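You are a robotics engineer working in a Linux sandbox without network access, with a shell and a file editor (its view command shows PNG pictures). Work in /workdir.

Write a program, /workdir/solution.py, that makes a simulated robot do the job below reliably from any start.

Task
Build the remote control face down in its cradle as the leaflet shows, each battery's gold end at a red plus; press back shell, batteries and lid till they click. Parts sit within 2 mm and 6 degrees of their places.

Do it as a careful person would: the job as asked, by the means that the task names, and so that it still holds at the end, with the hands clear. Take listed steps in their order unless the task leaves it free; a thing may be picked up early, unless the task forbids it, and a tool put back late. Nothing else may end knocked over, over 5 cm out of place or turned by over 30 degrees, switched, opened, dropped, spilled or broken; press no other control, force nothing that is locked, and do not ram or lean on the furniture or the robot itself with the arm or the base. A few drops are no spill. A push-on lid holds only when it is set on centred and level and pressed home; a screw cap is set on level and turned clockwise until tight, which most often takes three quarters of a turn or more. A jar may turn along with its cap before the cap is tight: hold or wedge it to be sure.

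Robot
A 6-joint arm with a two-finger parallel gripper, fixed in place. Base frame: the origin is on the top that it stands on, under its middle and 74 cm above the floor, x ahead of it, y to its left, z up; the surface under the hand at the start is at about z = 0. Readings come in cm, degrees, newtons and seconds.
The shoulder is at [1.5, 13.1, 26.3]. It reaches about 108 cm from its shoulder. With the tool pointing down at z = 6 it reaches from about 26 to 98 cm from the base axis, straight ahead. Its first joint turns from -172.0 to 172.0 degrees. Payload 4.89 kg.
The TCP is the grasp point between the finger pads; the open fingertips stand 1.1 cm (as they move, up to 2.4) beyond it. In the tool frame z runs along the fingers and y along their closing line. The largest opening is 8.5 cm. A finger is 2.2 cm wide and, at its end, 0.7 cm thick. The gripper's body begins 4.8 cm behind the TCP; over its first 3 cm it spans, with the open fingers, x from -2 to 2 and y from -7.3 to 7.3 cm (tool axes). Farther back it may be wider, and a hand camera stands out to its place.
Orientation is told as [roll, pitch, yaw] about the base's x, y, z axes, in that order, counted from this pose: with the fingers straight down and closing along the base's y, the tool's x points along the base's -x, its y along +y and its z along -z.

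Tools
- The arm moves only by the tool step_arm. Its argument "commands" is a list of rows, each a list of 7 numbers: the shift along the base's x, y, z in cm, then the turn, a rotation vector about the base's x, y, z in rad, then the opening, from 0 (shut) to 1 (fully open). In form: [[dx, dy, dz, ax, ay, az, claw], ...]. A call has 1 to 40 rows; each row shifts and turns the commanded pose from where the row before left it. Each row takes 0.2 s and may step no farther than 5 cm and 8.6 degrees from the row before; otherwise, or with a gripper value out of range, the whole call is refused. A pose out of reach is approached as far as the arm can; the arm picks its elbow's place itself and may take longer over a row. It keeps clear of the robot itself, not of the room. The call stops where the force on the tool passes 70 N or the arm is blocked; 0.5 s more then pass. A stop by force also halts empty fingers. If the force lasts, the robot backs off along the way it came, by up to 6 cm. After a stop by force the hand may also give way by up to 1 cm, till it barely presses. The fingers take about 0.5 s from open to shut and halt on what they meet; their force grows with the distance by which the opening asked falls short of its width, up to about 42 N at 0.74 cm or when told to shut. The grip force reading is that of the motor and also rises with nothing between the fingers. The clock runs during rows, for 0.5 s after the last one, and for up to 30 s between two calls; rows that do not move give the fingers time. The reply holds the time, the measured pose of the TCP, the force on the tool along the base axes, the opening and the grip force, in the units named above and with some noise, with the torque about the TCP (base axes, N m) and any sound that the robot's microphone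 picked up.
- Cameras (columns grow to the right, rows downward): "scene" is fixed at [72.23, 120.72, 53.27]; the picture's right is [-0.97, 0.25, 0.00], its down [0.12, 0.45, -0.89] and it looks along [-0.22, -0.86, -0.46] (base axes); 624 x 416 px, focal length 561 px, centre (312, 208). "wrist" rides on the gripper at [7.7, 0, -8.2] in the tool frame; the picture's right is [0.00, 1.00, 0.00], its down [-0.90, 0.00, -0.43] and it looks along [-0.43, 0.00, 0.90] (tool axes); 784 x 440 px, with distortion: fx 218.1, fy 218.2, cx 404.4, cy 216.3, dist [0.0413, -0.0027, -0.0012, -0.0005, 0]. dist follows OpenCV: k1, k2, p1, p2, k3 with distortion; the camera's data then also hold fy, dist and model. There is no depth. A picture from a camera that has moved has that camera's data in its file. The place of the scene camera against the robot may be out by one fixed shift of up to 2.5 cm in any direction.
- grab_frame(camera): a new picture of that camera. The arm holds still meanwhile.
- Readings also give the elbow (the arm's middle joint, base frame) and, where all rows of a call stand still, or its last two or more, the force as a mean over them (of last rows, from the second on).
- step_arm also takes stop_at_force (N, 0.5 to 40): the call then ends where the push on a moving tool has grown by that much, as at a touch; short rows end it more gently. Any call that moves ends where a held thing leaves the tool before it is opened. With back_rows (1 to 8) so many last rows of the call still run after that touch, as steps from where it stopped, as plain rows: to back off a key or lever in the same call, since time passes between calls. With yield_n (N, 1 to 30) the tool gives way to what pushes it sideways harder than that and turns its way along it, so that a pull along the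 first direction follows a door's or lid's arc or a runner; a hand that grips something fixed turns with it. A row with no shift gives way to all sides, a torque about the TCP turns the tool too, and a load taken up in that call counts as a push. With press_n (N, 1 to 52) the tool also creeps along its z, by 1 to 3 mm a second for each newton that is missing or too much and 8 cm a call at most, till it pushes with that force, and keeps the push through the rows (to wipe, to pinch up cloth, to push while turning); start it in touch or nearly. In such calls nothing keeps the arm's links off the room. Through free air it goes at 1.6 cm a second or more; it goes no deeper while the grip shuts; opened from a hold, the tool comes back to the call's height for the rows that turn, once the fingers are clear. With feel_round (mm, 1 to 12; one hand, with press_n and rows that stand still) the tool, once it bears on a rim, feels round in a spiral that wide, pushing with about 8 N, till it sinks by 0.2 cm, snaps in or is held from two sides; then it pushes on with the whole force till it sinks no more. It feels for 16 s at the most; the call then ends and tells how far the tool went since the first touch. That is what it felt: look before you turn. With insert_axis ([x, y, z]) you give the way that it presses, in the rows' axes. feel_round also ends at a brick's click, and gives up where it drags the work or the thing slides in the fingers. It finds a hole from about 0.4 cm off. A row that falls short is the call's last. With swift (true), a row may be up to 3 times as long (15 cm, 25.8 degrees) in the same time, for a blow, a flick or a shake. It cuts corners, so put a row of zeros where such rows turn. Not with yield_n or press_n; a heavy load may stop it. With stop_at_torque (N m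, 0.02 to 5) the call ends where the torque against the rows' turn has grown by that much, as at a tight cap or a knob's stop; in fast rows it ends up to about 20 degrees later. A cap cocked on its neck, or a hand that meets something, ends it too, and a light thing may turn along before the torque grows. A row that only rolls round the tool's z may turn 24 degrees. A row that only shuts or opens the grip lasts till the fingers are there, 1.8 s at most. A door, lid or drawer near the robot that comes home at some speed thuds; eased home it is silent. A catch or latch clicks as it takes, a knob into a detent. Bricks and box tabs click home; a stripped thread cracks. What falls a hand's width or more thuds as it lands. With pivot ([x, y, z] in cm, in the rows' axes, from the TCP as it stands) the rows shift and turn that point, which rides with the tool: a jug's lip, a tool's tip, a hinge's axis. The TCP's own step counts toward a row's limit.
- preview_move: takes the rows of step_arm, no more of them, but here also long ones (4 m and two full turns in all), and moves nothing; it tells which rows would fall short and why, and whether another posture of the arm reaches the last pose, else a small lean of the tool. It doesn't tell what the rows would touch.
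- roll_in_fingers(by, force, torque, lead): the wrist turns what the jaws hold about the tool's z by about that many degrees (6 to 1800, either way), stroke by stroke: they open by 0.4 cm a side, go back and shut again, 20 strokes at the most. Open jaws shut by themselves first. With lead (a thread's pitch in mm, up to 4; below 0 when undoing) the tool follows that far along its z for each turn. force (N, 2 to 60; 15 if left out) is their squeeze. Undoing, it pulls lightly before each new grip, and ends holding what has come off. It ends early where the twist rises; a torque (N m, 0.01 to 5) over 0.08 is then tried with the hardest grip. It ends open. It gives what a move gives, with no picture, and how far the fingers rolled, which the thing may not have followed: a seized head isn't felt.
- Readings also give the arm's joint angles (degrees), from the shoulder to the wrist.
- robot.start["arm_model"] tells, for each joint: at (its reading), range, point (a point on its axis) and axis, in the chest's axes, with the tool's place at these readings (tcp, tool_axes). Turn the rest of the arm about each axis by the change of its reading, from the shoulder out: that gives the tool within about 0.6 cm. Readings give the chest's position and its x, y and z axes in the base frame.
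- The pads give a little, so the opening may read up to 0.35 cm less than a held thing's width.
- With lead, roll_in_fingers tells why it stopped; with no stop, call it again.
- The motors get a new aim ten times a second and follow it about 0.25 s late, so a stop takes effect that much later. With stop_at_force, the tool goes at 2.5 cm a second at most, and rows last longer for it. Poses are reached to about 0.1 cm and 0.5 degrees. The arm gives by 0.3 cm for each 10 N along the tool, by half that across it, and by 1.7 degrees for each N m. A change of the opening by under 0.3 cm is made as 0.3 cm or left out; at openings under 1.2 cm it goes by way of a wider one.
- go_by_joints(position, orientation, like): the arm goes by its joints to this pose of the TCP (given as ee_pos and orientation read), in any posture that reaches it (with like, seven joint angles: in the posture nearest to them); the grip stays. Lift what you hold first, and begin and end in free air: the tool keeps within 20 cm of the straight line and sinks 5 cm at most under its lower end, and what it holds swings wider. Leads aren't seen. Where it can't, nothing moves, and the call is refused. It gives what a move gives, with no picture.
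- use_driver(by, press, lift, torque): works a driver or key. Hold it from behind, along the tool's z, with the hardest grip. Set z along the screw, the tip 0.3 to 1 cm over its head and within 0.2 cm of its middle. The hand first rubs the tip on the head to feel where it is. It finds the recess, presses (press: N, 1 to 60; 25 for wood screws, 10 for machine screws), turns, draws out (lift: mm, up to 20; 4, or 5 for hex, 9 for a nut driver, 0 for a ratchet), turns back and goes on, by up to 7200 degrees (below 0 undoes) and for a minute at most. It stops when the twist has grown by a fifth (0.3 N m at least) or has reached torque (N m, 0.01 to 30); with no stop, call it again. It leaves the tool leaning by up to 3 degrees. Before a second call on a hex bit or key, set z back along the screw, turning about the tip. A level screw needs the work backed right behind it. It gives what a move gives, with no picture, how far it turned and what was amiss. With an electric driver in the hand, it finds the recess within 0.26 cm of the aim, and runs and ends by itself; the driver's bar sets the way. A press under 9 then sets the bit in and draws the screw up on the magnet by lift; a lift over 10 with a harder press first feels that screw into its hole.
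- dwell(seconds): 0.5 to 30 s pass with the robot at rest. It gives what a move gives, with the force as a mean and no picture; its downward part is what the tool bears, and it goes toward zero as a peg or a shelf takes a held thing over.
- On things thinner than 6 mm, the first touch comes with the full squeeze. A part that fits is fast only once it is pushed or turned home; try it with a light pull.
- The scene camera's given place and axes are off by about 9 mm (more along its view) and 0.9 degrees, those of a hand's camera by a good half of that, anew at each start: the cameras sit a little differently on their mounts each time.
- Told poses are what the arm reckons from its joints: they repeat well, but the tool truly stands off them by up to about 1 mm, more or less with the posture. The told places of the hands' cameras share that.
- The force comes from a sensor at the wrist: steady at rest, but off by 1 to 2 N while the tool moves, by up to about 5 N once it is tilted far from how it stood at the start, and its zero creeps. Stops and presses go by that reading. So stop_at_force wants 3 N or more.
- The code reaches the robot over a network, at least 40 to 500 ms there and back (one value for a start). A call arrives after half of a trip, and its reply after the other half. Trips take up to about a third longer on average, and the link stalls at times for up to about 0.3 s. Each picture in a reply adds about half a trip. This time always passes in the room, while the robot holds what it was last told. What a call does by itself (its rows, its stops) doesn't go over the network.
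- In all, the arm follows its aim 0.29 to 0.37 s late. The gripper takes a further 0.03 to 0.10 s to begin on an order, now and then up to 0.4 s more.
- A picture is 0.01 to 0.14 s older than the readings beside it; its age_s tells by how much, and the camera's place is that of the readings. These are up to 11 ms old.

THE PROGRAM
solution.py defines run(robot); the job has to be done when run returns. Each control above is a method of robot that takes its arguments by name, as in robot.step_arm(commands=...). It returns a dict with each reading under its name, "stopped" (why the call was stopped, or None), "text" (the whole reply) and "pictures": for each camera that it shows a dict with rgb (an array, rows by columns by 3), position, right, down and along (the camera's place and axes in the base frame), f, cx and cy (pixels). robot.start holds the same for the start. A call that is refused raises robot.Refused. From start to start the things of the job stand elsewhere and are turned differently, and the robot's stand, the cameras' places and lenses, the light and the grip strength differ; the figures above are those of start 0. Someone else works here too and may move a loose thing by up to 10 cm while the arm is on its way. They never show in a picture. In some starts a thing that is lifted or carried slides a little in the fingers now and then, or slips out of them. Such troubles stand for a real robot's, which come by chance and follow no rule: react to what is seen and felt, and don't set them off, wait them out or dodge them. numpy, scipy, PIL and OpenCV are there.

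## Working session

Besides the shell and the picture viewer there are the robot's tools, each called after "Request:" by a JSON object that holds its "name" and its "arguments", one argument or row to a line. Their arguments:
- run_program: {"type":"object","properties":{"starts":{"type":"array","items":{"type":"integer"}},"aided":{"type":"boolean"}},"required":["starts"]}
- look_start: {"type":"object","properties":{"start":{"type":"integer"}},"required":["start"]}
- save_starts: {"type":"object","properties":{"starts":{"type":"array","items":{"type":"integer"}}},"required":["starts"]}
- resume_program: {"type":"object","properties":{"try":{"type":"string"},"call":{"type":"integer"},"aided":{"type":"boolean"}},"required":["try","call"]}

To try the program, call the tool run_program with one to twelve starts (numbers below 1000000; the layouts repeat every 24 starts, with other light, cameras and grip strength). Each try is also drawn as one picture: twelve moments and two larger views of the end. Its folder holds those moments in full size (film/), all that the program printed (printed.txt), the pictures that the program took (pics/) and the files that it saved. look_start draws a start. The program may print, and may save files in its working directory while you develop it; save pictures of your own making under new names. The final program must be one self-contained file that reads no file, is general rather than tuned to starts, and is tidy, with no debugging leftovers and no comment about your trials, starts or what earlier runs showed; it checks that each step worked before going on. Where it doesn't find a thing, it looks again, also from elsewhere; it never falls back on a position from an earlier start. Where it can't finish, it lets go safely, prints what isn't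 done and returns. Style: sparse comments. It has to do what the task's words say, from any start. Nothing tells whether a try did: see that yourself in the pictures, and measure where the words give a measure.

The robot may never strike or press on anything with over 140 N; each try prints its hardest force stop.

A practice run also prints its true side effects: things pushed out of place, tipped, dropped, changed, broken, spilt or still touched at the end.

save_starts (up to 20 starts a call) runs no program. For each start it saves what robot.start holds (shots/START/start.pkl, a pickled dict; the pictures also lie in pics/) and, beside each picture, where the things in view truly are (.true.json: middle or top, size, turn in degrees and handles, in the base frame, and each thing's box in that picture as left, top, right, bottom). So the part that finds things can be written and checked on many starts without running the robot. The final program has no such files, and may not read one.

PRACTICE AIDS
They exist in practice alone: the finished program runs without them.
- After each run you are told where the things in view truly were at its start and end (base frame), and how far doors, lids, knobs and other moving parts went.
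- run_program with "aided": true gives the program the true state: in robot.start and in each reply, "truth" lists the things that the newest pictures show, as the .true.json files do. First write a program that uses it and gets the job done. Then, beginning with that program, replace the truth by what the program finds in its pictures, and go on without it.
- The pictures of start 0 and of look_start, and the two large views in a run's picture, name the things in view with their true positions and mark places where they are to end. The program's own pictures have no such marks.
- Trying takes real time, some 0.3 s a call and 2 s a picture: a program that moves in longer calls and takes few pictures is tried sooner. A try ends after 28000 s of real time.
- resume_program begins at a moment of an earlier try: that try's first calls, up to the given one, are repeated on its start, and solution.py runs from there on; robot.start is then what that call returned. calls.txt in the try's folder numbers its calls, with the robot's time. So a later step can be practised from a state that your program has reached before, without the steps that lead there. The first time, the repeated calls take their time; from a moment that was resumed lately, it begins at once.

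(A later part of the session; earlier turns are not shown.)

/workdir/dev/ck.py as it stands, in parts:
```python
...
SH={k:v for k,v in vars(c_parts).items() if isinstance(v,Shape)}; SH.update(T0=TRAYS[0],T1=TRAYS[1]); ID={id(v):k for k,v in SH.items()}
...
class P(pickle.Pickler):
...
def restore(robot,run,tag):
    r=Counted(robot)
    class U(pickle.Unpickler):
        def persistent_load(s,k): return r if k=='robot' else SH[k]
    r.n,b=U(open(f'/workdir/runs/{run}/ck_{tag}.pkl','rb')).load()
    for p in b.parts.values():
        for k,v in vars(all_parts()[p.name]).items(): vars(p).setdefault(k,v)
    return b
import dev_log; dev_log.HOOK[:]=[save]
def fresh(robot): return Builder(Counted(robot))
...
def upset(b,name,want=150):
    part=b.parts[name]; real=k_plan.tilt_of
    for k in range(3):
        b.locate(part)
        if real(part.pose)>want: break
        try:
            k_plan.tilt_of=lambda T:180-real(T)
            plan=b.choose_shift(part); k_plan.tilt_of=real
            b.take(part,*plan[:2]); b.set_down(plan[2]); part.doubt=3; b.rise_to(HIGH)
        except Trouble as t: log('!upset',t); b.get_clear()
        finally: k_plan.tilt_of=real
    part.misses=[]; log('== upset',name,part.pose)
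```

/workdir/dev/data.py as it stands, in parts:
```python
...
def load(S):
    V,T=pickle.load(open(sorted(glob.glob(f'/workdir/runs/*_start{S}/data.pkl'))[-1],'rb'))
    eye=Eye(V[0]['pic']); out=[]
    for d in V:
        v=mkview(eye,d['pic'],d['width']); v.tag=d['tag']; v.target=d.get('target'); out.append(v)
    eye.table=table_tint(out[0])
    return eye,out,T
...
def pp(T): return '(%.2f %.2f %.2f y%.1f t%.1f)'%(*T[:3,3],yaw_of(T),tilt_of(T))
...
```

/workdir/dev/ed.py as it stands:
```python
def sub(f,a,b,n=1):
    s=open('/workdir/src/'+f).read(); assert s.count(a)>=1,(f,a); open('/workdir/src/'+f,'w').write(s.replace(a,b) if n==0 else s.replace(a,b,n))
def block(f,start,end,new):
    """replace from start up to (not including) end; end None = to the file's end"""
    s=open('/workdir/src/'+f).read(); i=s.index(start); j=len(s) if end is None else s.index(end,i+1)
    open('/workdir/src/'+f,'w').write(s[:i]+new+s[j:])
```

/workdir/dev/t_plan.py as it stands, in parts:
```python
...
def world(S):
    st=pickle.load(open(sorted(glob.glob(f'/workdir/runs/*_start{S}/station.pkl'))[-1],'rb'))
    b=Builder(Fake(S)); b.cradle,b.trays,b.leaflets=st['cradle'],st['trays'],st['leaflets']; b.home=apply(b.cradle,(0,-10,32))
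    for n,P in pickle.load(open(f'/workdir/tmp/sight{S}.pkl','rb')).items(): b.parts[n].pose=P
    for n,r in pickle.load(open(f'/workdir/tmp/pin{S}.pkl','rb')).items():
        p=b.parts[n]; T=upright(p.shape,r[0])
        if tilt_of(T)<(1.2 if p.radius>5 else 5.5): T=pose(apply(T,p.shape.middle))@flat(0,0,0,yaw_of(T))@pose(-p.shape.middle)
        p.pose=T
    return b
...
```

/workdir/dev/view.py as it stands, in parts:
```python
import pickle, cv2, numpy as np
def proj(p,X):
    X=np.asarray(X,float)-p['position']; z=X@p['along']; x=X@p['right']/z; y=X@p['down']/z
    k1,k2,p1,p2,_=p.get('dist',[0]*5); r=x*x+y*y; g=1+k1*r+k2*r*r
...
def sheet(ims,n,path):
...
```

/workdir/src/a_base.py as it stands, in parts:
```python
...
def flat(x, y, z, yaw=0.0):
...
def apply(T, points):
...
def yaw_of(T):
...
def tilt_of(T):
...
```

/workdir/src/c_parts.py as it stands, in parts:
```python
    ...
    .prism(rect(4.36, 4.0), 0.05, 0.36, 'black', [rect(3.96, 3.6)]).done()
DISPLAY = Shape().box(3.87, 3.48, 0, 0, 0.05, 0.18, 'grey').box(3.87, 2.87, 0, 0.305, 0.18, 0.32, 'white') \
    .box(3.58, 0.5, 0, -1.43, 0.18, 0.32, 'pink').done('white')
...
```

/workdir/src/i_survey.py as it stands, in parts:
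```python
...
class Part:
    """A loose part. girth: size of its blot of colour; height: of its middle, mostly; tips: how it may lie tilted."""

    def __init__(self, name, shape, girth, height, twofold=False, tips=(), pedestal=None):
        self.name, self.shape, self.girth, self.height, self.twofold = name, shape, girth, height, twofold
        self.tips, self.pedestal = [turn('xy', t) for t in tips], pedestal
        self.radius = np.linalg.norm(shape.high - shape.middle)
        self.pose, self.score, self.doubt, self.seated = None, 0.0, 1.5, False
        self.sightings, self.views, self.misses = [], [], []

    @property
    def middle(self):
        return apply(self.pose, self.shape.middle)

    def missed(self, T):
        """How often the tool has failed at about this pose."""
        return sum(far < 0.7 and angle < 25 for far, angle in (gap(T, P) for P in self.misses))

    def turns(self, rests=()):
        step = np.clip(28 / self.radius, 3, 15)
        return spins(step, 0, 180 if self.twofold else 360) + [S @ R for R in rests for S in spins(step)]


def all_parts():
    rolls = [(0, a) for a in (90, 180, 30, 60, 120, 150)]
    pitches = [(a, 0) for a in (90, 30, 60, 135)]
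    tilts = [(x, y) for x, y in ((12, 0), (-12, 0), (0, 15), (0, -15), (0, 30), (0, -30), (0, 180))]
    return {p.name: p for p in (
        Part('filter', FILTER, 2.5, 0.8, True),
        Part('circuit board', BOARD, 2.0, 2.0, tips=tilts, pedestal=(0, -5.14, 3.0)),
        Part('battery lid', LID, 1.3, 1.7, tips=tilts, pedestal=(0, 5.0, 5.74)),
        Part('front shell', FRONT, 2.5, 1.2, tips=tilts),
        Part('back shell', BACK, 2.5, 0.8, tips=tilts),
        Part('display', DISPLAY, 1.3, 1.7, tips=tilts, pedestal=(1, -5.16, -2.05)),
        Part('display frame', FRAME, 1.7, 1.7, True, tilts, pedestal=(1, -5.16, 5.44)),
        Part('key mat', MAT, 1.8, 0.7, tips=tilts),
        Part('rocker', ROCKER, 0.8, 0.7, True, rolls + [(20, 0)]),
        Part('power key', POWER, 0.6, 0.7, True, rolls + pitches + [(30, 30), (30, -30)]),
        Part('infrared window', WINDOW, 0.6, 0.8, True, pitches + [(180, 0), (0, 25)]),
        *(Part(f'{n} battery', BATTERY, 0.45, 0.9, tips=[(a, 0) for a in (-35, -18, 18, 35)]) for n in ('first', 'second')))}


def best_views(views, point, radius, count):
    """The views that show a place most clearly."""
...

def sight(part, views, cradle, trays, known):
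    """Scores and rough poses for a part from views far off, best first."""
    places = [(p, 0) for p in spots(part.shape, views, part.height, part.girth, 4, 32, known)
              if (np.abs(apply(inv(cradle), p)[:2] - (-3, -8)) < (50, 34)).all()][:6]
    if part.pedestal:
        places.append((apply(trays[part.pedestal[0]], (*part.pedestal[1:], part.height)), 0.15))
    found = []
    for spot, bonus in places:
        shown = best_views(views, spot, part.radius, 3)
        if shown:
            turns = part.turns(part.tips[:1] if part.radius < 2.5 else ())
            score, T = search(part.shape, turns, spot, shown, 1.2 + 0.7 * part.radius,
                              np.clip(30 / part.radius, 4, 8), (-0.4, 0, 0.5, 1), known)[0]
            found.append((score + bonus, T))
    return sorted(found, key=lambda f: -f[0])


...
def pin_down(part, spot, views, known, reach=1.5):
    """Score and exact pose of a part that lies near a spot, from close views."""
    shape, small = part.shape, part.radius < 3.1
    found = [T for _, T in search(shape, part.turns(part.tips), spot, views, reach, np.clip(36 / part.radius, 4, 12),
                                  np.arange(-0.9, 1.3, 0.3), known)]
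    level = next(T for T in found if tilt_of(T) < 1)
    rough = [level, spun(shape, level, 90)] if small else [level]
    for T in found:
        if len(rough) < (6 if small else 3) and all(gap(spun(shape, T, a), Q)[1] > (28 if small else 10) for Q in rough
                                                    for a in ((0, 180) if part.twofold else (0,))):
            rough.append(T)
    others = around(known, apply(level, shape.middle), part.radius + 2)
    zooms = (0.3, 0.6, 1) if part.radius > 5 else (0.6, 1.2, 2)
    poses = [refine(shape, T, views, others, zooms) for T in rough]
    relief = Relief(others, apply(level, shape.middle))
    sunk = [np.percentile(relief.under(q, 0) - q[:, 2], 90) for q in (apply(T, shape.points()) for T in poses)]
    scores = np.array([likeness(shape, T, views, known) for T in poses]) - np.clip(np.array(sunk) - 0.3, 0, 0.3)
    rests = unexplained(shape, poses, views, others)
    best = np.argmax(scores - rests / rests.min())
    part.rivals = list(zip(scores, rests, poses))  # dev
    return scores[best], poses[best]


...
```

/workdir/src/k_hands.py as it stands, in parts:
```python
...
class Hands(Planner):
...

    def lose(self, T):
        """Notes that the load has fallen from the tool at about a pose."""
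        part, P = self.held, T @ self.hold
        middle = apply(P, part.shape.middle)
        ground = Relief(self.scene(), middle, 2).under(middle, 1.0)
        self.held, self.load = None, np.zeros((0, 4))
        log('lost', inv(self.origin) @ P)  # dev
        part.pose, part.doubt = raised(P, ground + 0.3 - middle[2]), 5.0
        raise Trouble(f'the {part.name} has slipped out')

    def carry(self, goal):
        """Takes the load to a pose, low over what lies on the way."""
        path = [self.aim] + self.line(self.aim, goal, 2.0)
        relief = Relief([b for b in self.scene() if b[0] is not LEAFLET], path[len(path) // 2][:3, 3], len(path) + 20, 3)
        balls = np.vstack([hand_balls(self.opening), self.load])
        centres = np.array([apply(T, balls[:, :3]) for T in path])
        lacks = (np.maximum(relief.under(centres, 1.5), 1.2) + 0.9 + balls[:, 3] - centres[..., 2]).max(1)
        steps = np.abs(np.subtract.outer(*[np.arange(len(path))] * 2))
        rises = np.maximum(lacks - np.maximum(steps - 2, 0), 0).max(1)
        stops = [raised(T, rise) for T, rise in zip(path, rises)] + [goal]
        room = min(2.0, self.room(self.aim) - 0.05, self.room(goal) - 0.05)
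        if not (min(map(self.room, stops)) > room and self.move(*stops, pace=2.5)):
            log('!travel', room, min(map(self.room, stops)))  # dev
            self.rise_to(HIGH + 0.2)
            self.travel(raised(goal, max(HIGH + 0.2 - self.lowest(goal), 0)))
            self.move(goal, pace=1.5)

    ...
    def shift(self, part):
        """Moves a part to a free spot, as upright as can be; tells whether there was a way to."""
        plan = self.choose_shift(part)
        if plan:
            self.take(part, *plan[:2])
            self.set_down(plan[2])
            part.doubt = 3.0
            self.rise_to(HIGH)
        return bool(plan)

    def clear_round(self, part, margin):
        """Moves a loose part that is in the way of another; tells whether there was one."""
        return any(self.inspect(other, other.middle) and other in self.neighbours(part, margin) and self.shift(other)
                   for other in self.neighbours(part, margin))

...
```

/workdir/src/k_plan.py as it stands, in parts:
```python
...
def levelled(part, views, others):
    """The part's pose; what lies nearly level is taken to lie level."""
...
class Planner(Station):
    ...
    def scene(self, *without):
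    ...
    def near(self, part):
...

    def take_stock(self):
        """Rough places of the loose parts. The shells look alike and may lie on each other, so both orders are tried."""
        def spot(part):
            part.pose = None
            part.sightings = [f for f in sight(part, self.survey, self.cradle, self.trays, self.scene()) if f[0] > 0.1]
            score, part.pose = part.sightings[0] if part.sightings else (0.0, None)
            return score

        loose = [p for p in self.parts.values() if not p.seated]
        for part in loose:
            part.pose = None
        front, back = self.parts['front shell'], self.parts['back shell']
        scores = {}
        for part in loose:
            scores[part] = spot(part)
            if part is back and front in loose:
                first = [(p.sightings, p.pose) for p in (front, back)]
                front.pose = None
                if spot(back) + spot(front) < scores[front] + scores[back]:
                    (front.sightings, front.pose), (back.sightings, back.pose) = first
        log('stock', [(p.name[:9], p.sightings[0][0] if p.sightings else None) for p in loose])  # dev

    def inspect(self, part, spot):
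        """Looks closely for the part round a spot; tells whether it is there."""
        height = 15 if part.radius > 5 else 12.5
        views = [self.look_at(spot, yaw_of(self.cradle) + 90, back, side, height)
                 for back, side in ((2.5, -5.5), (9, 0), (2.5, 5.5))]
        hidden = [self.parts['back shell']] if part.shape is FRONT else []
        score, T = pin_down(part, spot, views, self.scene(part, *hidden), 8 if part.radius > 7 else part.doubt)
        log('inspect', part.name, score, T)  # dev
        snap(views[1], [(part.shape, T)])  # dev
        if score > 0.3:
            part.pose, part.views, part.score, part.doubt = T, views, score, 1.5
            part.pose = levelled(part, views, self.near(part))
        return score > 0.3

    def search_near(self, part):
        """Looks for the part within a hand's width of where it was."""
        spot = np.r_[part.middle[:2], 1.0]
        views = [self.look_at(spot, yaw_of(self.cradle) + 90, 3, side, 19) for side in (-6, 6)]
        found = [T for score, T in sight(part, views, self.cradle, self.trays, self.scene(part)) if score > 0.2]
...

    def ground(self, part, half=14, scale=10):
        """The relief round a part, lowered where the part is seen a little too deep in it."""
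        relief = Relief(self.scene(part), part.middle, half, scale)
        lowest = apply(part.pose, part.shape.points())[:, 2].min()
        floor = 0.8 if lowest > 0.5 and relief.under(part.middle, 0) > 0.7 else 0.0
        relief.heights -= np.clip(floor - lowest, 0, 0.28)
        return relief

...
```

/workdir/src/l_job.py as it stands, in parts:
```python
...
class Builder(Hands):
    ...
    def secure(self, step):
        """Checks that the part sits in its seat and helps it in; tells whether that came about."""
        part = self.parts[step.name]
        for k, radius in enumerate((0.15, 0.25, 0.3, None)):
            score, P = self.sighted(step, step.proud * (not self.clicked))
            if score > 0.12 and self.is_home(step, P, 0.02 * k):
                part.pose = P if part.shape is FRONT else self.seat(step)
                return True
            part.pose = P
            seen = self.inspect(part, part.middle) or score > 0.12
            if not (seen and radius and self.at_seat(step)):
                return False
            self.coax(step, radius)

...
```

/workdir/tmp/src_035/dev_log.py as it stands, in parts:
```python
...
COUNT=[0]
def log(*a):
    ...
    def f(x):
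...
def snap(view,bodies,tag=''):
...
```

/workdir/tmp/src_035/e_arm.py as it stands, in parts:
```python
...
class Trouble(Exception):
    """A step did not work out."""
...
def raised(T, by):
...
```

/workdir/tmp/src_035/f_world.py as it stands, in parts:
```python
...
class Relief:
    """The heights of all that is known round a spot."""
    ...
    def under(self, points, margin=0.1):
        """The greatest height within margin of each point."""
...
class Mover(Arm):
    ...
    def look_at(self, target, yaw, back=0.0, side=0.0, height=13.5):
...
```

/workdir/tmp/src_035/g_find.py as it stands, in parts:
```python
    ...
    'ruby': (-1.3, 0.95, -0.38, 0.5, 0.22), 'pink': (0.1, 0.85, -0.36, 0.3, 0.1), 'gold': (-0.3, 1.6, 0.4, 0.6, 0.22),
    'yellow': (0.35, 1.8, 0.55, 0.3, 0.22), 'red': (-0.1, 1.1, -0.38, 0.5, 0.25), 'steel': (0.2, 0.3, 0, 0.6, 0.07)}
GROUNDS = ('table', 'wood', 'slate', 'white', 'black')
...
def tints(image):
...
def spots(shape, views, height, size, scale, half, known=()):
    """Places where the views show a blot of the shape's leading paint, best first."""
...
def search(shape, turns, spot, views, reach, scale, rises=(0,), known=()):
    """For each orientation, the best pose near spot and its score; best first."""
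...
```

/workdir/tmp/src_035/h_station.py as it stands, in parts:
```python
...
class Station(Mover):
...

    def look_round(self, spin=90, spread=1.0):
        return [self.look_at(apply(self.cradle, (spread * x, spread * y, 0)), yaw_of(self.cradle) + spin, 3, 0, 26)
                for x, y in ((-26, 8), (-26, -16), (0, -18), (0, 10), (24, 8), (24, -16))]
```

View /workdir/tmp/s.png

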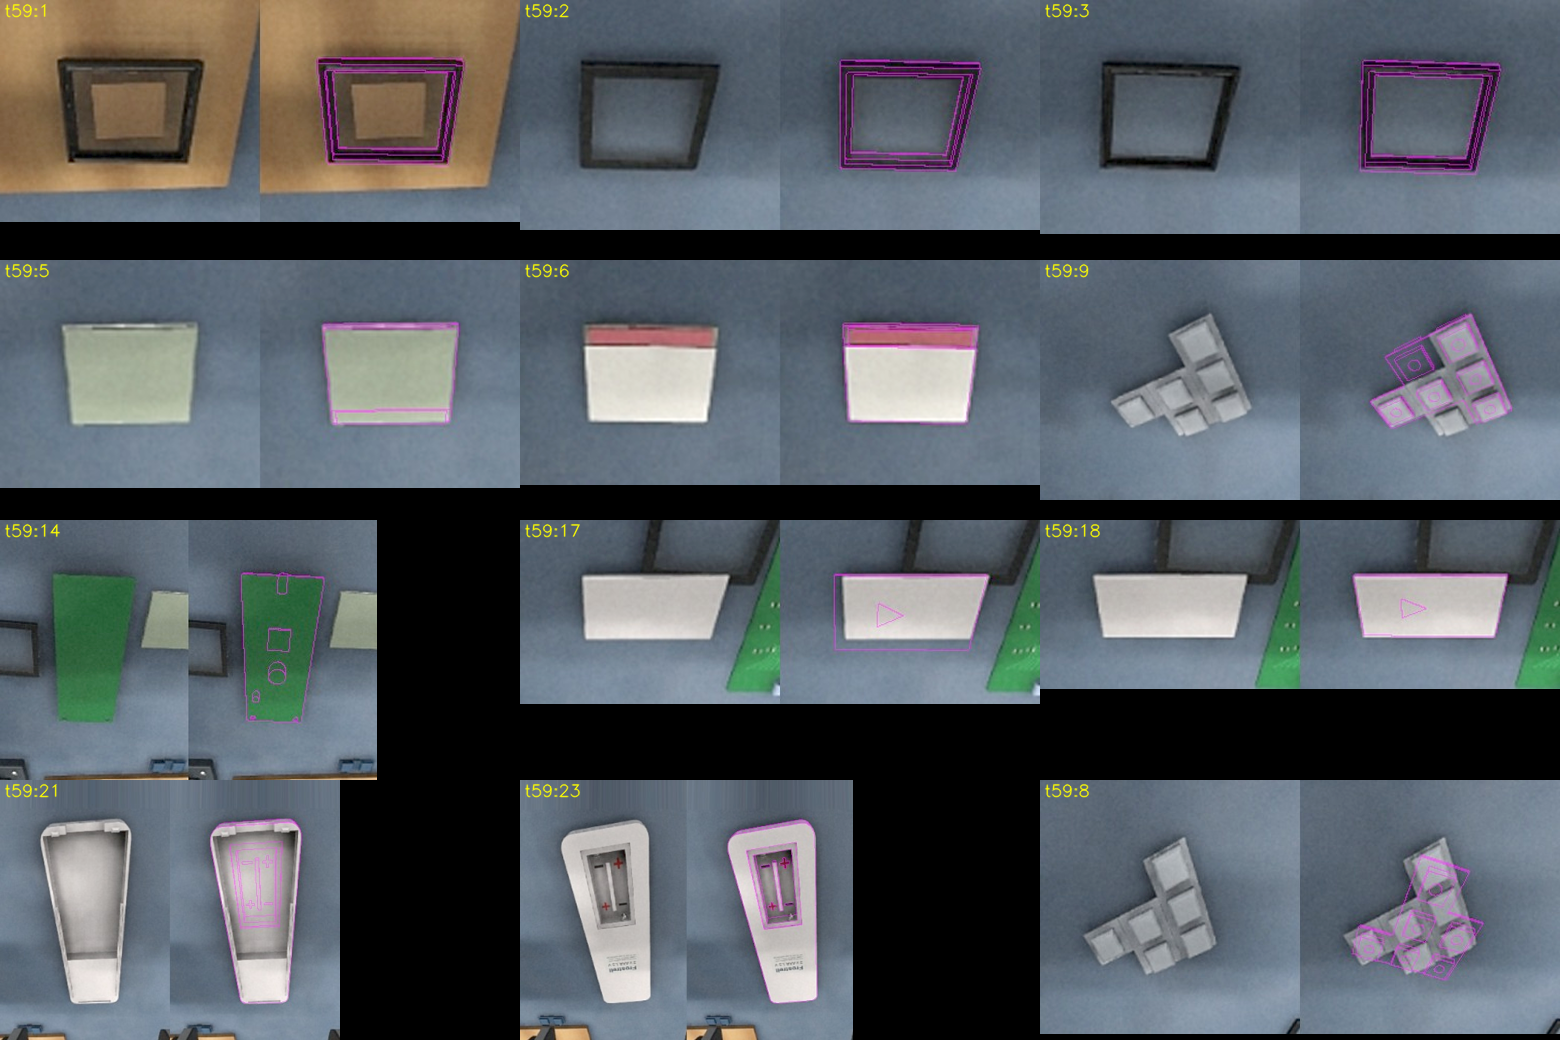

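```bash
cd /workdir/dev; export OMP_NUM_THREADS=1; python3 - <<'E'
from data import *
for n in (5,6):
    im=cv2.imread(f'/workdir/runs/037_start59/snap{n:03d}.jpg')[:,:,::-1].astype(np.float32); h,w=im.shape[:2]; w//=2
    t=tints(im); c=t[h//2-10:h//2+10,w//2-10:w//2+10].mean((0,1)); g=t[5:25,5:w-5].mean((0,1)); print(c-g)
im=cv2.imread('/workdir/runs/037_start59/snap021.jpg'); h,w=im.shape[:2]; cv2.imwrite('/workdir/tmp/s.png',cv2.resize(im,None,fx=3,fy=3,interpolation=cv2.INTER_CUBIC))
E
```

```text
[0.58 0.42 0.12]
[1.05 0.42 0.02]
```

View /workdir/tmp/s.png

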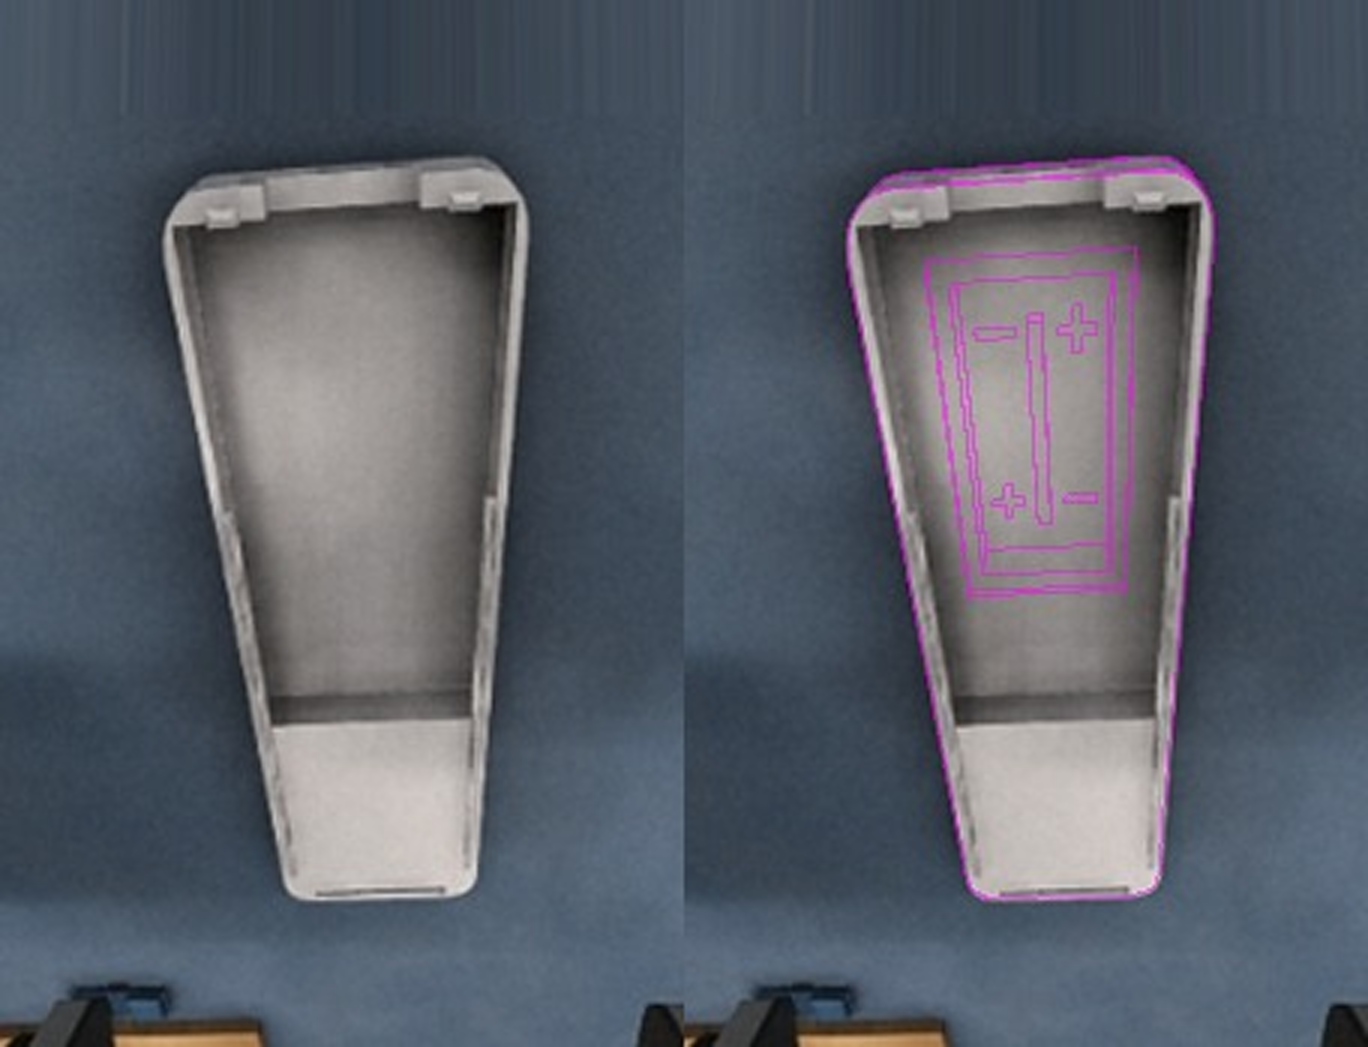

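```bash
cd /workdir; PYTHONPATH=dev python3 - <<'E'
from ed import *
sub('c_parts.py',"0.05, 0.18, 'grey')","0.05, 0.18, 'sage')")
sub('g_find.py',"'steel': (0.2, 0.3, 0, 0.6, 0.07)}","'steel': (0.2, 0.3, 0, 0.6, 0.07),\n    'sage': (0.15, 0.31, 0.1, 0.35, 0.05)}")
block('i_survey.py',"    tilts = [(x, y)","    return {p.name","""    tilts = [(0, 180), (12, 0), (-12, 0), (0, 15), (0, -15), (0, 30), (0, -30)]
""")
sub('i_survey.py',"FRONT, 2.5, 1.2, tips=tilts","FRONT, 2.5, 1.2, tips=tilts[1:]")
sub('i_survey.py',"BACK, 2.5, 0.8, tips=tilts","BACK, 2.5, 0.8, tips=tilts[1:]")
E
python3 - <<'E'
s=open('/workdir/dev/ck.py').read()
s=s.replace("        for k,v in vars(all_parts()[p.name]).items(): vars(p).setdefault(k,v)\n","        for k,v in vars(all_parts()[p.name]).items(): vars(p).setdefault(k,v)\n        p.tips=all_parts()[p.name].tips\n")
s+='''
_pin=k_plan.pin_down; NPIN=[0]
def pin_down(part,spot,views,known,reach=1.5):
    out=_pin(part,spot,views,known,reach)
    if os.path.exists('texts.txt'): P(open(f'pin{dev_log.COUNT[0]+1:03d}.pkl','wb')).dump((part.name,spot,views,known,reach))
    return out
k_plan.pin_down=pin_down
def loadpin(run,n):
    class U(pickle.Unpickler):
        def persistent_load(s,k): return SH[k]
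    name,*a=U(open(sorted(glob.glob(f'/workdir/runs/*{run}*/pin{n:03d}.pkl'))[-1],'rb')).load()
    return all_parts()[name],*a
'''
open('/workdir/dev/ck.py','w').write(s)
E
dev/R 037_start59 'display frame' 'battery lid'
```

```text
== checkpoint display_frame call 621
```

Request:
{"name": "resume_program", "arguments": {
  "try": "037_start59",
  "call": 621,
  "aided": true
}}

```text
start 59: the program crashed; ended at 1168 s after 0 calls; force stops 0; side effects: none; picture: runs/038_start59/film.png
truly, at the start (base frame, cm): front shell middle [75.4, 54.1, 2.2], turned -56.0 degrees; display frame middle [76.4, 32.7, 1.7], turned -135.0 degrees; display middle [70.8, 37.7, 1.7], turned -130.0 degrees; key mat middle [41.9, 17.1, 1.2], turned -136.0 degrees; temperature rocker middle [62.8, 43.6, 0.4], turned 136.0 degrees; power key middle [84.8, 44.7, 0.4], turned 14.0 degrees; infrared window middle [47.8, -5.6, 0.6], turned -3.0 degrees; circuit board middle [48.7, 10.1, 2.1], turned -138.0 degrees; back shell middle [69.3, 55.6, 0.8], turned -101.0 degrees; black battery middle [44.1, 28.0, 0.5], turned -168.0 degrees; black battery middle [22.8, 17.1, 0.5], turned 149.0 degrees; battery lid middle [43.4, 1.0, 1.7], turned -136.0 degrees; remote control leaflet middle [74.0, -0.7, 13.3], turned -128.0 degrees; parts board middle [42.9, 8.6, 0.8], turned -136.0 degrees; clogged filter middle [29.3, -1.7, 0.8], turned -45.0 degrees; filter cassette leaflet middle [34.1, -38.4, 13.3], turned -135.0 degrees
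truly, at the end (base frame, cm): front shell middle [55.8, 23.4, 2.2], turned -135.0 degrees; display frame middle [44.4, 42.9, 0.2], turned 42.0 degrees; display middle [50.1, 51.6, 0.2], turned -133.0 degrees; key mat middle [34.1, 38.3, 0.4], turned 156.0 degrees; temperature rocker middle [62.8, 43.6, 0.4], turned 136.0 degrees; power key middle [84.8, 44.7, 0.4], turned 14.0 degrees; infrared window middle [47.8, -5.6, 0.6], turned -3.0 degrees; circuit board middle [47.8, 43.8, 0.5], turned -140.0 degrees; back shell middle [58.4, 60.3, 0.8], turned -130.0 degrees; black battery middle [44.1, 28.0, 0.5], turned -168.0 degrees; black battery middle [22.8, 17.1, 0.5], turned 149.0 degrees; battery lid middle [42.9, 37.8, 0.3], turned -51.0 degrees; parts board middle [68.8, 32.5, 0.8], turned -132.0 degrees; parts block middle [99.1, 71.0, 1.4], turned -135.0 degrees
Traceback (most recent call last):
  File "solution.py", line 4, in run
    onward(robot,'037_start59','display frame','battery lid')
    ~~~~~~^^^^^^^^^^^^^^^^^^^^^^^^^^^^^^^^^^^^^^^^^^^^^^^^^^^
  File "/workdir/dev/ck.py", line 47, in onward
    b.fit_in(STEPS[n])
    ~~~~~~~~^^^^^^^^^^
  File "/workdir/src/l_job.py", line 204, in fit_in
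    self.locate(part)
    ~~~~~~~~~~~^^^^^^
  File "/workdir/src/k_plan.py", line 94, in locate
    if part.pose is not None and (self.inspect(part, part.middle) or self.search_near(part)):
                                  ~~~~~~~~~~~~^^^^^^^^^^^^^^^^^^^
  File "/workdir/src/k_plan.py", line 73, in inspect
    views = [self.look_at(spot, yaw_of(self.cradle) + 90, back, side, height)
             ~~~~~~~~~~~~^^^^^^^^^^^^^^^^^^^^^^^^^^^^^^^^^^^^^^^^^^^^^^^^^^^^
  File "/workdir/src/f_world.py", line 100, in look_at
    self.travel(self.stance(target + turn('z', yaw) @ (-back, side, height), target, yaw))
                ~~~~~~~~~~~^^^^^^^^^^^^^^^^^^^^^^^^^^^^^^^^^^^^^^^^^^^^^^^^^^^^^^^^^^^^^^
  File "/workdir/src/f_world.py", line 97, in stance
    raise Trouble('no place to look from')
e_arm.Trouble: no place to look from
```

```bash
cd /workdir; dev/L | cut -c1-150 | grep -v "^at grip\|^ground\|^hold\|^press\|^heard"
```

```text
== checkpoint display_frame call 621
```

```bash
cd /workdir/tmp; export OMP_NUM_THREADS=1; cat > t1.py <<'E'
import sys; sys.path[:0]=['/workdir/src','/workdir/dev']
from ck import *
from data import pp,overlay
class R: start={}; Refused=Exception
b=restore(R,'037_start59','display_frame')
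for n,true in (('display frame',(43.8,42.5,.2)),('display',(50.3,51.8,.2)),('key mat',(29.7,39.7,.4))):
    p=b.parts[n]; known=b.scene(p)
    S=spots(p.shape,b.survey,p.height,p.girth,4,32,known); print(n,[np.round(np.linalg.norm((s-true)[:2]),1) for s in S[:12]])
    sp=np.array(true); shown=best_views(b.survey,sp,p.radius,3); print(len(shown))
    for h in (p.height,.3):
        sp[2]=h; r=search(p.shape,p.turns(p.tips[:1]),sp,shown,3,8,(-.4,0,.5,1),known)[0]; print(h,round(r[0],2),pp(r[1]))
E
python3 t1.py
```

```text
display frame [np.float64(47.3), np.float64(34.8), np.float64(46.4), np.float64(39.2), np.float64(48.0), np.float64(44.7), np.float64(53.5), np.float64(41.0), np.float64(51.6), np.float64(55.9), np.float64(79.0), np.float64(3.1)]
2
1.7 -0.04 (43.17 42.25 2.88 y0.0 t180.0)
0.3 0.11 (43.67 42.38 0.48 y0.0 t180.0)
display [np.float64(51.2), np.float64(24.9), np.float64(80.5), np.float64(18.2), np.float64(0.7), np.float64(13.5), np.float64(75.5), np.float64(11.4), np.float64(17.7), np.float64(31.8), np.float64(73.1), np.float64(61.1)]
2
1.7 0.45 (50.92 51.80 1.48 y0.0 t180.0)
0.3 0.8 (49.92 51.67 0.48 y0.0 t180.0)
key mat [np.float64(1.0), np.float64(35.7), np.float64(15.2), np.float64(41.5)]
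1
0.7 0.68 (29.57 39.83 0.70 y0.0 t180.0)
0.3 0.73 (29.45 39.70 0.30 y0.0 t180.0)
```

```bash
cd /workdir; PYTHONPATH=dev python3 - <<'E'
from ed import *
block('k_plan.py','    def take_stock','    def ground(','''    def take_stock(self):
        """Rough places of the loose parts. The shells look alike and may lie on each other, so both orders are tried."""
        def spot(part):
            part.pose = None
            found = sight(part, self.survey, self.cradle, hints[part], self.scene())
            part.sightings = [f for f in found if f[0] > 0.1]
            score, part.pose = part.sightings[0] if part.sightings else (0.0, None)
            return score

        loose, hints, scores = [p for p in self.parts.values() if not p.seated], {}, {}
        for part in loose:
            hints[part] = [part.middle] if part.pose is not None else \\
                [apply(self.trays[part.stand[0]], (*part.stand[1:], part.height))] if part.stand else []
            part.pose = None
        front, back = self.parts['front shell'], self.parts['back shell']
        for part in loose:
            scores[part] = spot(part)
            if part is back and front in loose:
                first = [(p.sightings, p.pose) for p in (front, back)]
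                front.pose = None
                if spot(back) + spot(front) < scores[front] + scores[back]:
                    (front.sightings, front.pose), (back.sightings, back.pose) = first
        log('stock', [(p.name[:9], p.sightings[0][0] if p.sightings else None) for p in loose])  # dev

    def inspect(self, part, spot):
        """Score, pose and views of the part, looked for closely round a spot."""
        height = 15 if part.radius > 5 else 12.5
        views = [self.look_at(spot, yaw_of(self.cradle) + 90, back, side, height)
                 for back, side in ((2.5, -5.5), (9, 0), (2.5, 5.5))]
        hidden = [self.parts['back shell']] if part.shape is FRONT else []
        score, T = pin_down(part, spot, views, self.scene(part, *hidden), 8 if part.radius > 7 else part.doubt)
        log('inspect', part.name, score, T)  # dev
        snap(views[1], [(part.shape, T)])  # dev
        return score, T, views

    def search_near(self, part, spot):
        """The likeliest places for the part within a hand's width of a spot."""
        spot, places = np.r_[spot[:2], 1.2], []
        with suppress(Trouble):
            views = [self.look_at(spot, yaw_of(self.cradle) + 90, 3, side, 19) for side in (-6, 6)]
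            for score, T in search(part.shape, part.turns(part.tips[:2]), spot, views, 12, np.clip(30 / part.radius, 4, 8),
                                   np.arange(-1, 2.2, 0.4), self.scene(part)):
                place = apply(T, part.shape.middle)
                if score > 0.2 and all(np.linalg.norm(place - p) > 2 for p in places):
                    places.append(place)
                    log('!near', score, T)  # dev
        return places[:2]

    def places(self, part):
        """Where to look for a part, from ever wider searches."""
        if part.pose is not None:
            yield part.middle
            yield from self.search_near(part, part.middle)
        self.survey = self.look_round()
        self.take_stock()
        yield from (apply(T, part.shape.middle) for _, T in part.sightings[:3])
        for y in (0, -19):
            for x in (0, -19, 19, -36):
                yield from self.search_near(part, apply(self.cradle, (x, y, 0)))

    def find(self, part, places, least=0.3):
        """Looks closely at one place after another till the part is seen well; tells whether it was seen at all."""
        self.opening, best = FULL, (least, None, None)
        for k, place in enumerate(places):
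            with suppress(Trouble):
                best = max(best, self.inspect(part, place), key=lambda found: found[0])
            if best[0] > max(0.45 - 0.05 * k, 0.3):
                break
        if best[0] > least:
            part.score, part.pose, part.views = best
            part.pose, part.doubt = levelled(part, part.views, self.near(part)), 1.5
        return best[0] > least

    def locate(self, part):
        if not self.find(part, self.places(part), 0.2):
            raise Trouble(f'the {part.name} is not to be found')

''')
sub('i_survey.py','def sight(part, views, cradle, trays, known):','def sight(part, views, cradle, hints, known):')
sub('i_survey.py','''    if part.pedestal:
        places.append((apply(trays[part.pedestal[0]], (*part.pedestal[1:], part.height)), 0.15))
    found = []
    for spot, bonus in places:
''','''    found = []
    for spot, bonus in places + [(hint, 0.15) for hint in hints]:
''')
sub('i_survey.py','pedestal','stand',0)
sub('i_survey.py','(-0.4, 0, 0.5, 1), known)[0]','np.arange(0.3, 2.4, 0.45) - spot[2], known)[0]')
sub('i_survey.py','''tips: how it may lie tilted."""''','''tips: how it may lie tilted;
    stand: the board and the place on it that are meant for it."""''')
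sub('h_station.py','''    def look_round(self, spin=90, spread=1.0):
        return [self.look_at(apply(self.cradle, (spread * x, spread * y, 0)), yaw_of(self.cradle) + spin, 3, 0, 26)
''','''    def look_round(self):
        return [self.look_at(apply(self.cradle, (x, y, 0)), yaw_of(self.cradle) + 90, 3, 0, 26)
''')
block('k_hands.py','    def lose(','    def carry','''    def fallen(self, part, P, doubt):
        """Notes that a part has come down from a pose, and is to be looked for within doubt of there."""
        middle = apply(P, part.shape.middle)
        ground = Relief(self.scene(part), middle, 2).under(middle, 1.0)
        part.pose, part.doubt = raised(P, ground + 0.3 - middle[2]), doubt

    def lose(self, T):
        part, self.held, self.load = self.held, None, np.zeros((0, 4))
        log('lost', inv(self.origin) @ T @ self.hold)  # dev
        self.fallen(part, T @ self.hold, 5.0)
        raise Trouble(f'the {part.name} has slipped out')

''')
sub('k_hands.py','''            part.doubt = 3.0
''','''            self.fallen(part, part.pose, 4.0)
''')
sub('k_hands.py','self.inspect(other, other.middle) and','self.find(other, [other.middle]) and')
sub('l_job.py','seen = self.inspect(part, part.middle) or score > 0.12','seen = self.find(part, [part.middle]) or score > 0.12')
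E
sed -i 's/b.set_down(plan\[2\]); part.doubt=3;/b.set_down(plan[2]); b.fallen(part,part.pose,4);/' dev/ck.py; cat dev/t_sight.py; grep -n "tips\[:" src/*.py
```

```text
from data import *
from i_survey import *
import sys
TN={'filter':'clogged filter','rocker':'temperature rocker','first battery':'black battery','second battery':'black battery'}
for S in map(int,sys.argv[1:]):
    eye,V,T,st=loadall(S); known=st['fixtures']+[(LEAFLET,L) for L in st['leaflets']]; out=[]; t0=time.time()
    parts=all_parts()
    for n,p in parts.items():
        f=sight(p,st['survey'],st['cradle'],st['trays'],known)
        if not f: out.append(n+':NONE'); continue
        p.score,p.pose=f[0]; known.append((p.shape,p.pose))
        if n=='filter': continue
        t=min([t for t in T if t['name']==TN.get(n,n)],key=lambda t:np.linalg.norm(p.middle-t['centre']))
        d=np.linalg.norm((p.middle-t['centre'])[:2]); dy=wrap(yaw_of(p.pose)-t['yaw']) if 'ttery' not in n or 'lid' in n else 0
        if p.twofold: dy=wrap(2*dy)/2
        o=[s for s,P in f[1:] if np.linalg.norm(apply(P,p.shape.middle)-p.middle)>2]
        if p.score<.35 or p.score<max(o+[0])+.12 and n!='first battery' or d>.8 or abs(dy)>15: out.append('%s %.2f/%.2f'%(n.split()[-1][:3] if 'shell' not in n else n[:3],p.score,max(o+[0]))+(' !%.1f,%.0f'%(d,dy) if d>.8 or abs(dy)>15 else ''))
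    pickle.dump({n:p.pose for n,p in parts.items()},open(f'/workdir/tmp/sight{S}.pkl','wb'))
    print(S,'|'.join(out).replace('0.','.'),'%.0fs'%(time.time()-t0),flush=True)
src/i_survey.py:72:            turns = part.turns(part.tips[:1] if part.radius < 2.5 else ())
src/k_plan.py:88:            for score, T in search(part.shape, part.turns(part.tips[:2]), spot, views, 12, np.clip(30 / part.radius, 4, 8),
```

```bash
cd /workdir/dev; export OMP_NUM_THREADS=1 OPENBLAS_NUM_THREADS=1; sed -i "s/st\['cradle'\],st\['trays'\],known)/st['cradle'],[apply(st['trays'][p.stand[0]],(*p.stand[1:],p.height))] if p.stand else [],known)/" t_sight.py
(python3 t_sight.py $(seq 24 35); python3 t_pin.py all $(seq 24 35)) > ../tmp/a.txt 2>&1 & (python3 t_sight.py $(seq 36 47); python3 t_pin.py all $(seq 36 47)) > ../tmp/b.txt 2>&1; wait; cat ../tmp/a.txt ../tmp/b.txt | cut -c1-260
```

```text
Still running in the background as job /tmp/bash_jobs.1000/d057ce7eb279 (pid 7377).
```

```bash
cat /tmp/bash_jobs.1000/d057ce7eb279/stdout
```

```text
24  21s
25 mat .24/.00|bat .33/.00 21s
26 fro .59/.57|mat .32/.00|roc .31/.00 25s
27 mat .33/.07 20s
28 key .61/.42 !.1,-22 20s
29 fra .34/.14|bat .34/.31|bat .31/.00 22s
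30 fro .53/.49 !8.0,-147|bac .35/.01 !7.6,-36|bat .35/.00 20s
31  23s
32 boa .98/.71 !1.1,1|bat .33/.00 20s
33 key .55/.27 !.2,-22 22s
34 fro .75/.65 !.9,1|key .53/.45 !.1,-40 21s
35 fro .64/.19 !1.1,2|mat .30/.06|bat .34/.00 22s
24 battery lid .98 d[ .1 -.  -.1] y174 t179/0 59s
25 battery lid .98 d[-.  -.  -.1] y173 t180/0 | display frame .60 d[-.  -.1 -.2] y47 t179/0 57s
26 display .28 d[-.   .  -.1] y-0 t7/7 | rocker .60 d[-.   .  -.2] y-1 t17/18 62s
27 display frame .65 d[-.1  .  -.2] y1 t0/0 | power key .83 d[-.   .1 -.2] y1 t0/0 | infrared window .70 d[-.1 -.  -.1] y-3 t3/0 60s
28 display frame .64 d[-.   .  -.1] y-21 t178/0 | key mat .25 d[ .  -.  -.1] y0 t0/0 58s
29 battery lid .99 d[ .  -.1 -.1] y74 t180/0 59s
30 battery lid .99 d[ .1 -.  -.1] y170 t180/0 | back shell .24 d[.2 .  . ] y-0 t0/0 | display frame .61 d[ .2 -.  -.1] y-3 t178/0 | infrared window .70 d[ .2  .  -. ] y-0 t2/0 | first battery .71 d[ .3 -.  -.2] y0 t40/0 | second battery .66 d[ .2 -.  -.1] y0 t
31 display frame .64 d[ .  -.1 -.2] y-45 t179/0 | second battery .23 d[ .1 -.   .2] y0 t72/35 57s
32 battery lid .99 d[ .1 -.1 -.1] y172 t180/0 | infrared window -.49 d[-1.7 -1.6 -.3] y57 t39/0 54s
33 display frame .66 d[-.  -.1 -.2] y-8 t179/0 52s
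34 back shell .24 d[-.  -.  -.1] y1 t0/0 | display frame .62 d[-.  -.  -.2] y88 t180/0 | infrared window .74 d[-.1 -.1 -. ] y0 t4/0 51s
35 back shell .27 d[ .1 -.  -.1] y1 t0/0 51s
36  20s
37  23s
38 boa .96/.62 !1.3,1|mat .33/.06 20s
39  21s
40  21s
41  21s
42 fro .67/.60 22s
43 key .57/.43 !.1,48 22s
44 fro .57/.54 !6.3,-107|bac .36/.00 !6.1,-71|bat .12/.00 20s
45 boa .83/.83|fro .74/.54 !.8,3 23s
46 fro .59/.44 !1.6,-0 20s
47 fra .29/.15 21s
36 display frame .64 d[ .1 -.2 -.2] y-24 t179/0 | rocker .68 d[-.  -.2 -.1] y-0 t0/0 59s
37 battery lid .97 d[ .  -.  -.1] y-148 t180/0 | display frame .64 d[ .1 -.1 -.2] y10 t180/0 57s
38 battery lid .87 d[-.1 -.   .2] y-0 t1/0 59s
39 key mat -.42 d[-.9  1.6 -.2] y172 t175/0 60s
40 battery lid .98 d[ .1 -.  -.1] y177 t180/0 59s
41 battery lid .99 d[ .  -.  -.1] y-171 t180/0 | back shell .85 d[ 4.3 -3.4 -. ] y0 t0/0 59s
42 battery lid .98 d[ .  -.  -.1] y-173 t180/0 59s
43  57s
44 battery lid 1.00 d[ .1  .  -.1] y109 t180/0 | front shell .66 d[ .  -.  -.2] y0 t8/8 52s
45 battery lid .97 d[-.  -.2 -.1] y-157 t180/0 | back shell .72 d[-.  -.2 -. ] y-0 t0/0 51s
46 battery lid .96 d[ .1 -.  -. ] y-65 t180/0 51s
47 display frame .66 d[-.1 -.  -.2] y-84 t180/0 51s
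```

```bash
cd /workdir; PYTHONPATH=dev python3 - <<'E'
from ed import *
sub('i_survey.py','relief = Relief(others, apply(level, shape.middle))','relief = Relief([b for b in others if b[0] in (CRADLE, *TRAYS)], apply(level, shape.middle))')
E
cat > solution.py <<'E'
import sys; sys.path[:0]=['/workdir/src','/workdir/dev']
from ck import *
def run(robot):
    b=restore(robot,'037_start59','display_frame'); b.opening=FULL
    for n,xy in (('display frame',(44.4,42.9)),('display',(50.1,51.6)),('key mat',(34.1,38.3)),('circuit board',(47.8,43.8)),('battery lid',(42.9,37.8))):
        p=b.parts[n]; b.fallen(p,flat(*xy,0),5); 
    for n in ('display frame','display','key mat','circuit board','battery lid'):
        p=b.parts[n]; b.find(p,[p.middle]); log([(s,r,T) for s,r,T in p.rivals]); b.search_near(p,p.middle+(5,-4,0))
E
```

```text
(no output)
```

Request:
{"name": "resume_program", "arguments": {
  "try": "037_start59",
  "call": 621,
  "aided": true
}}

```text
start 59: the program ran to its end; ended at 1243 s after 50 calls; force stops 0; side effects: none; picture: runs/039_start59/film.png
truly, at the start (base frame, cm): front shell middle [75.4, 54.1, 2.2], turned -56.0 degrees; display frame middle [76.4, 32.7, 1.7], turned -135.0 degrees; display middle [70.8, 37.7, 1.7], turned -130.0 degrees; key mat middle [41.9, 17.1, 1.2], turned -136.0 degrees; temperature rocker middle [62.8, 43.6, 0.4], turned 136.0 degrees; power key middle [84.8, 44.7, 0.4], turned 14.0 degrees; infrared window middle [47.8, -5.6, 0.6], turned -3.0 degrees; circuit board middle [48.7, 10.1, 2.1], turned -138.0 degrees; back shell middle [69.3, 55.6, 0.8], turned -101.0 degrees; black battery middle [44.1, 28.0, 0.5], turned -168.0 degrees; black battery middle [22.8, 17.1,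 0.5], turned 149.0 degrees; battery lid middle [43.4, 1.0, 1.7], turned -136.0 degrees; remote control leaflet middle [74.0, -0.7, 13.3], turned -128.0 degrees; parts board middle [42.9, 8.6, 0.8], turned -136.0 degrees; clogged filter middle [29.3, -1.7, 0.8], turned -45.0 degrees; filter cassette leaflet middle [34.1, -38.4, 13.3], turned -135.0 degrees
truly, at the end (base frame, cm): front shell middle [55.8, 23.4, 2.2], turned -135.0 degrees; display frame middle [44.4, 42.9, 0.2], turned 42.0 degrees; display middle [50.1, 51.6, 0.2], turned -133.0 degrees; key mat middle [34.1, 38.3, 0.4], turned 156.0 degrees; temperature rocker middle [62.8, 43.6, 0.4], turned 136.0 degrees; power key middle [84.8, 44.7, 0.4], turned 14.0 degrees; infrared window middle [47.8, -5.6, 0.6], turned -3.0 degrees; circuit board middle [47.8, 43.8, 0.5], turned -140.0 degrees; back shell middle [58.4, 60.3, 0.8], turned -130.0 degrees; black battery middle [44.1, 28.0, 0.5], turned -168.0 degrees; black battery middle [22.8, 17.1, 0.5], turned 149.0 degrees; battery lid middle [42.9, 37.8, 0.3], turned -51.0 degrees; parts board middle [68.8, 32.5, 0.8], turned -132.0 degrees; parts board middle [42.9, 8.6, 0.8], turned -136.0 degrees; remote control leaflet middle [74.0, -0.7, 13.3], turned -128.0 degrees
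```

```bash
cd /workdir; dev/L | cut -c1-350; dev/P 039_start59:1,2,3,4,5
cd tmp; python3 - <<'E'
import sys; sys.path[:0]=['/workdir/src','/workdir/dev']
from data import *
for n in ('battery lid','display frame','display','key mat','circuit board'):
    out=[]
    for S in range(24,48):
        r=pickle.load(open(f'pin{S}.pkl','rb')).get(n)
        if not r: continue
        up=[x for x in r[2] if tilt_of(x[2])<90]; dn=[x for x in r[2] if tilt_of(x[2])>90]
        if dn:
            u,d=[min(q,key=lambda x:x[1]) for q in (up,dn)]; out.append('%.2f/%.2f'%(d[0]-u[0],d[1]/u[1]))
    print(n,' '.join(out).replace('0.','.'))
E
```

```text
inspect display frame .20 (44.36 42.91 .39 y12.4 t179.1) # 1
[[.14 .57 (44.37 42.97 .03 y44.6 t6.8)] [.09 .56 (44.32 42.61 -.22 y132.3 t8.2)] [-.11 .56 (44.46 42.63 -.45 y44.3 t22.1)] [.20 .55 (44.36 42.91 .39 y12.4 t179.1)] [.11 .56 (43.99 42.79 .94 y49.9 t33.9)] [.13 .56 (44.35 42.58 .24 y-24.0 t175.0)]]
inspect display .97 (50.10 51.56 .28 y-51.5 t177.5) # 2
[[.40 .42 (50.06 51.59 -.08 y-133.0 t2.7)] [-.04 .61 (50.15 51.63 -.12 y-36.6 t19.1)] [.95 .41 (50.09 51.56 .27 y130.4 t177.4)] [.97 .40 (50.10 51.56 .28 y-51.5 t177.5)] [.53 .60 (50.08 51.31 .67 y-46.1 t168.5)] [.55 .61 (50.07 51.30 .65 y139.4 t170.7)]]
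!near .62 (50.35 51.31 .79 y0.0 t180.0)
inspect key mat .79 (34.08 38.35 -.06 y155.8 t0.2) # 3
[[.79 .64 (34.08 38.35 -.06 y155.9 t0.2)] [.79 .64 (34.08 38.35 -.06 y155.8 t0.2)] [.79 .64 (34.08 38.34 -.06 y155.8 t0.2)]]
!near .44 (34.15 38.03 .21 y158.2 t12.0)
inspect circuit board .83 (47.74 43.82 1.00 y28.7 t176.6) # 4
[[.59 .27 (47.75 43.81 .87 y-139.4 t3.4)] [.83 .27 (47.74 43.82 1.00 y28.7 t176.6)] [.83 .27 (47.74 43.81 .99 y-151.9 t176.6)]]
!near .46 (47.79 43.97 .73 y0.0 t180.0)
inspect battery lid 1.00 (42.86 37.80 .33 y-32.8 t175.4) # 5
[[.78 .56 (42.87 37.81 .19 y129.3 t4.7)] [1.00 .56 (42.86 37.80 .33 y-32.8 t175.4)] [1.00 .56 (42.86 37.81 .34 y146.6 t175.2)]]
!near .83 (43.08 37.67 .28 y0.0 t180.0)
!near .22 (52.95 27.80 1.48 y0.0 t180.0)
battery lid .11/1.10 .13/1.11 .09/1.11 .09/1.09 .11/1.13 .12/1.11 .11/1.09 .09/1.15 .13/1.08 .08/1.14 .10/1.11 .10/1.13 .11/1.12 .10/1.10 .09/1.11 .11/1.16 .11/1.08 .10/1.09 .11/1.09 .09/1.10 .11/1.11 .13/1.06 .09/1.09 .09/1.11
display frame .03/1.05 .03/1.02 .03/1.04 .02/1.03 .05/1.01 .04/1.08 .05/1.03 .03/1.02 .02/1.10 .03/1.03 .02/1.01 .03/1.11 .03/1.01 .02/1.02 .06/1.06 .03/1.04 .02/1.05 .03/1.06 .02/1.04 .03/1.04 .02/1.06 .03/1.04 .02/1.10 .04/1.02
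display -.61/1.40 -.58/1.41
key mat .31/1.01
circuit board .00/1.07 .03/1.05 .03/1.08
```

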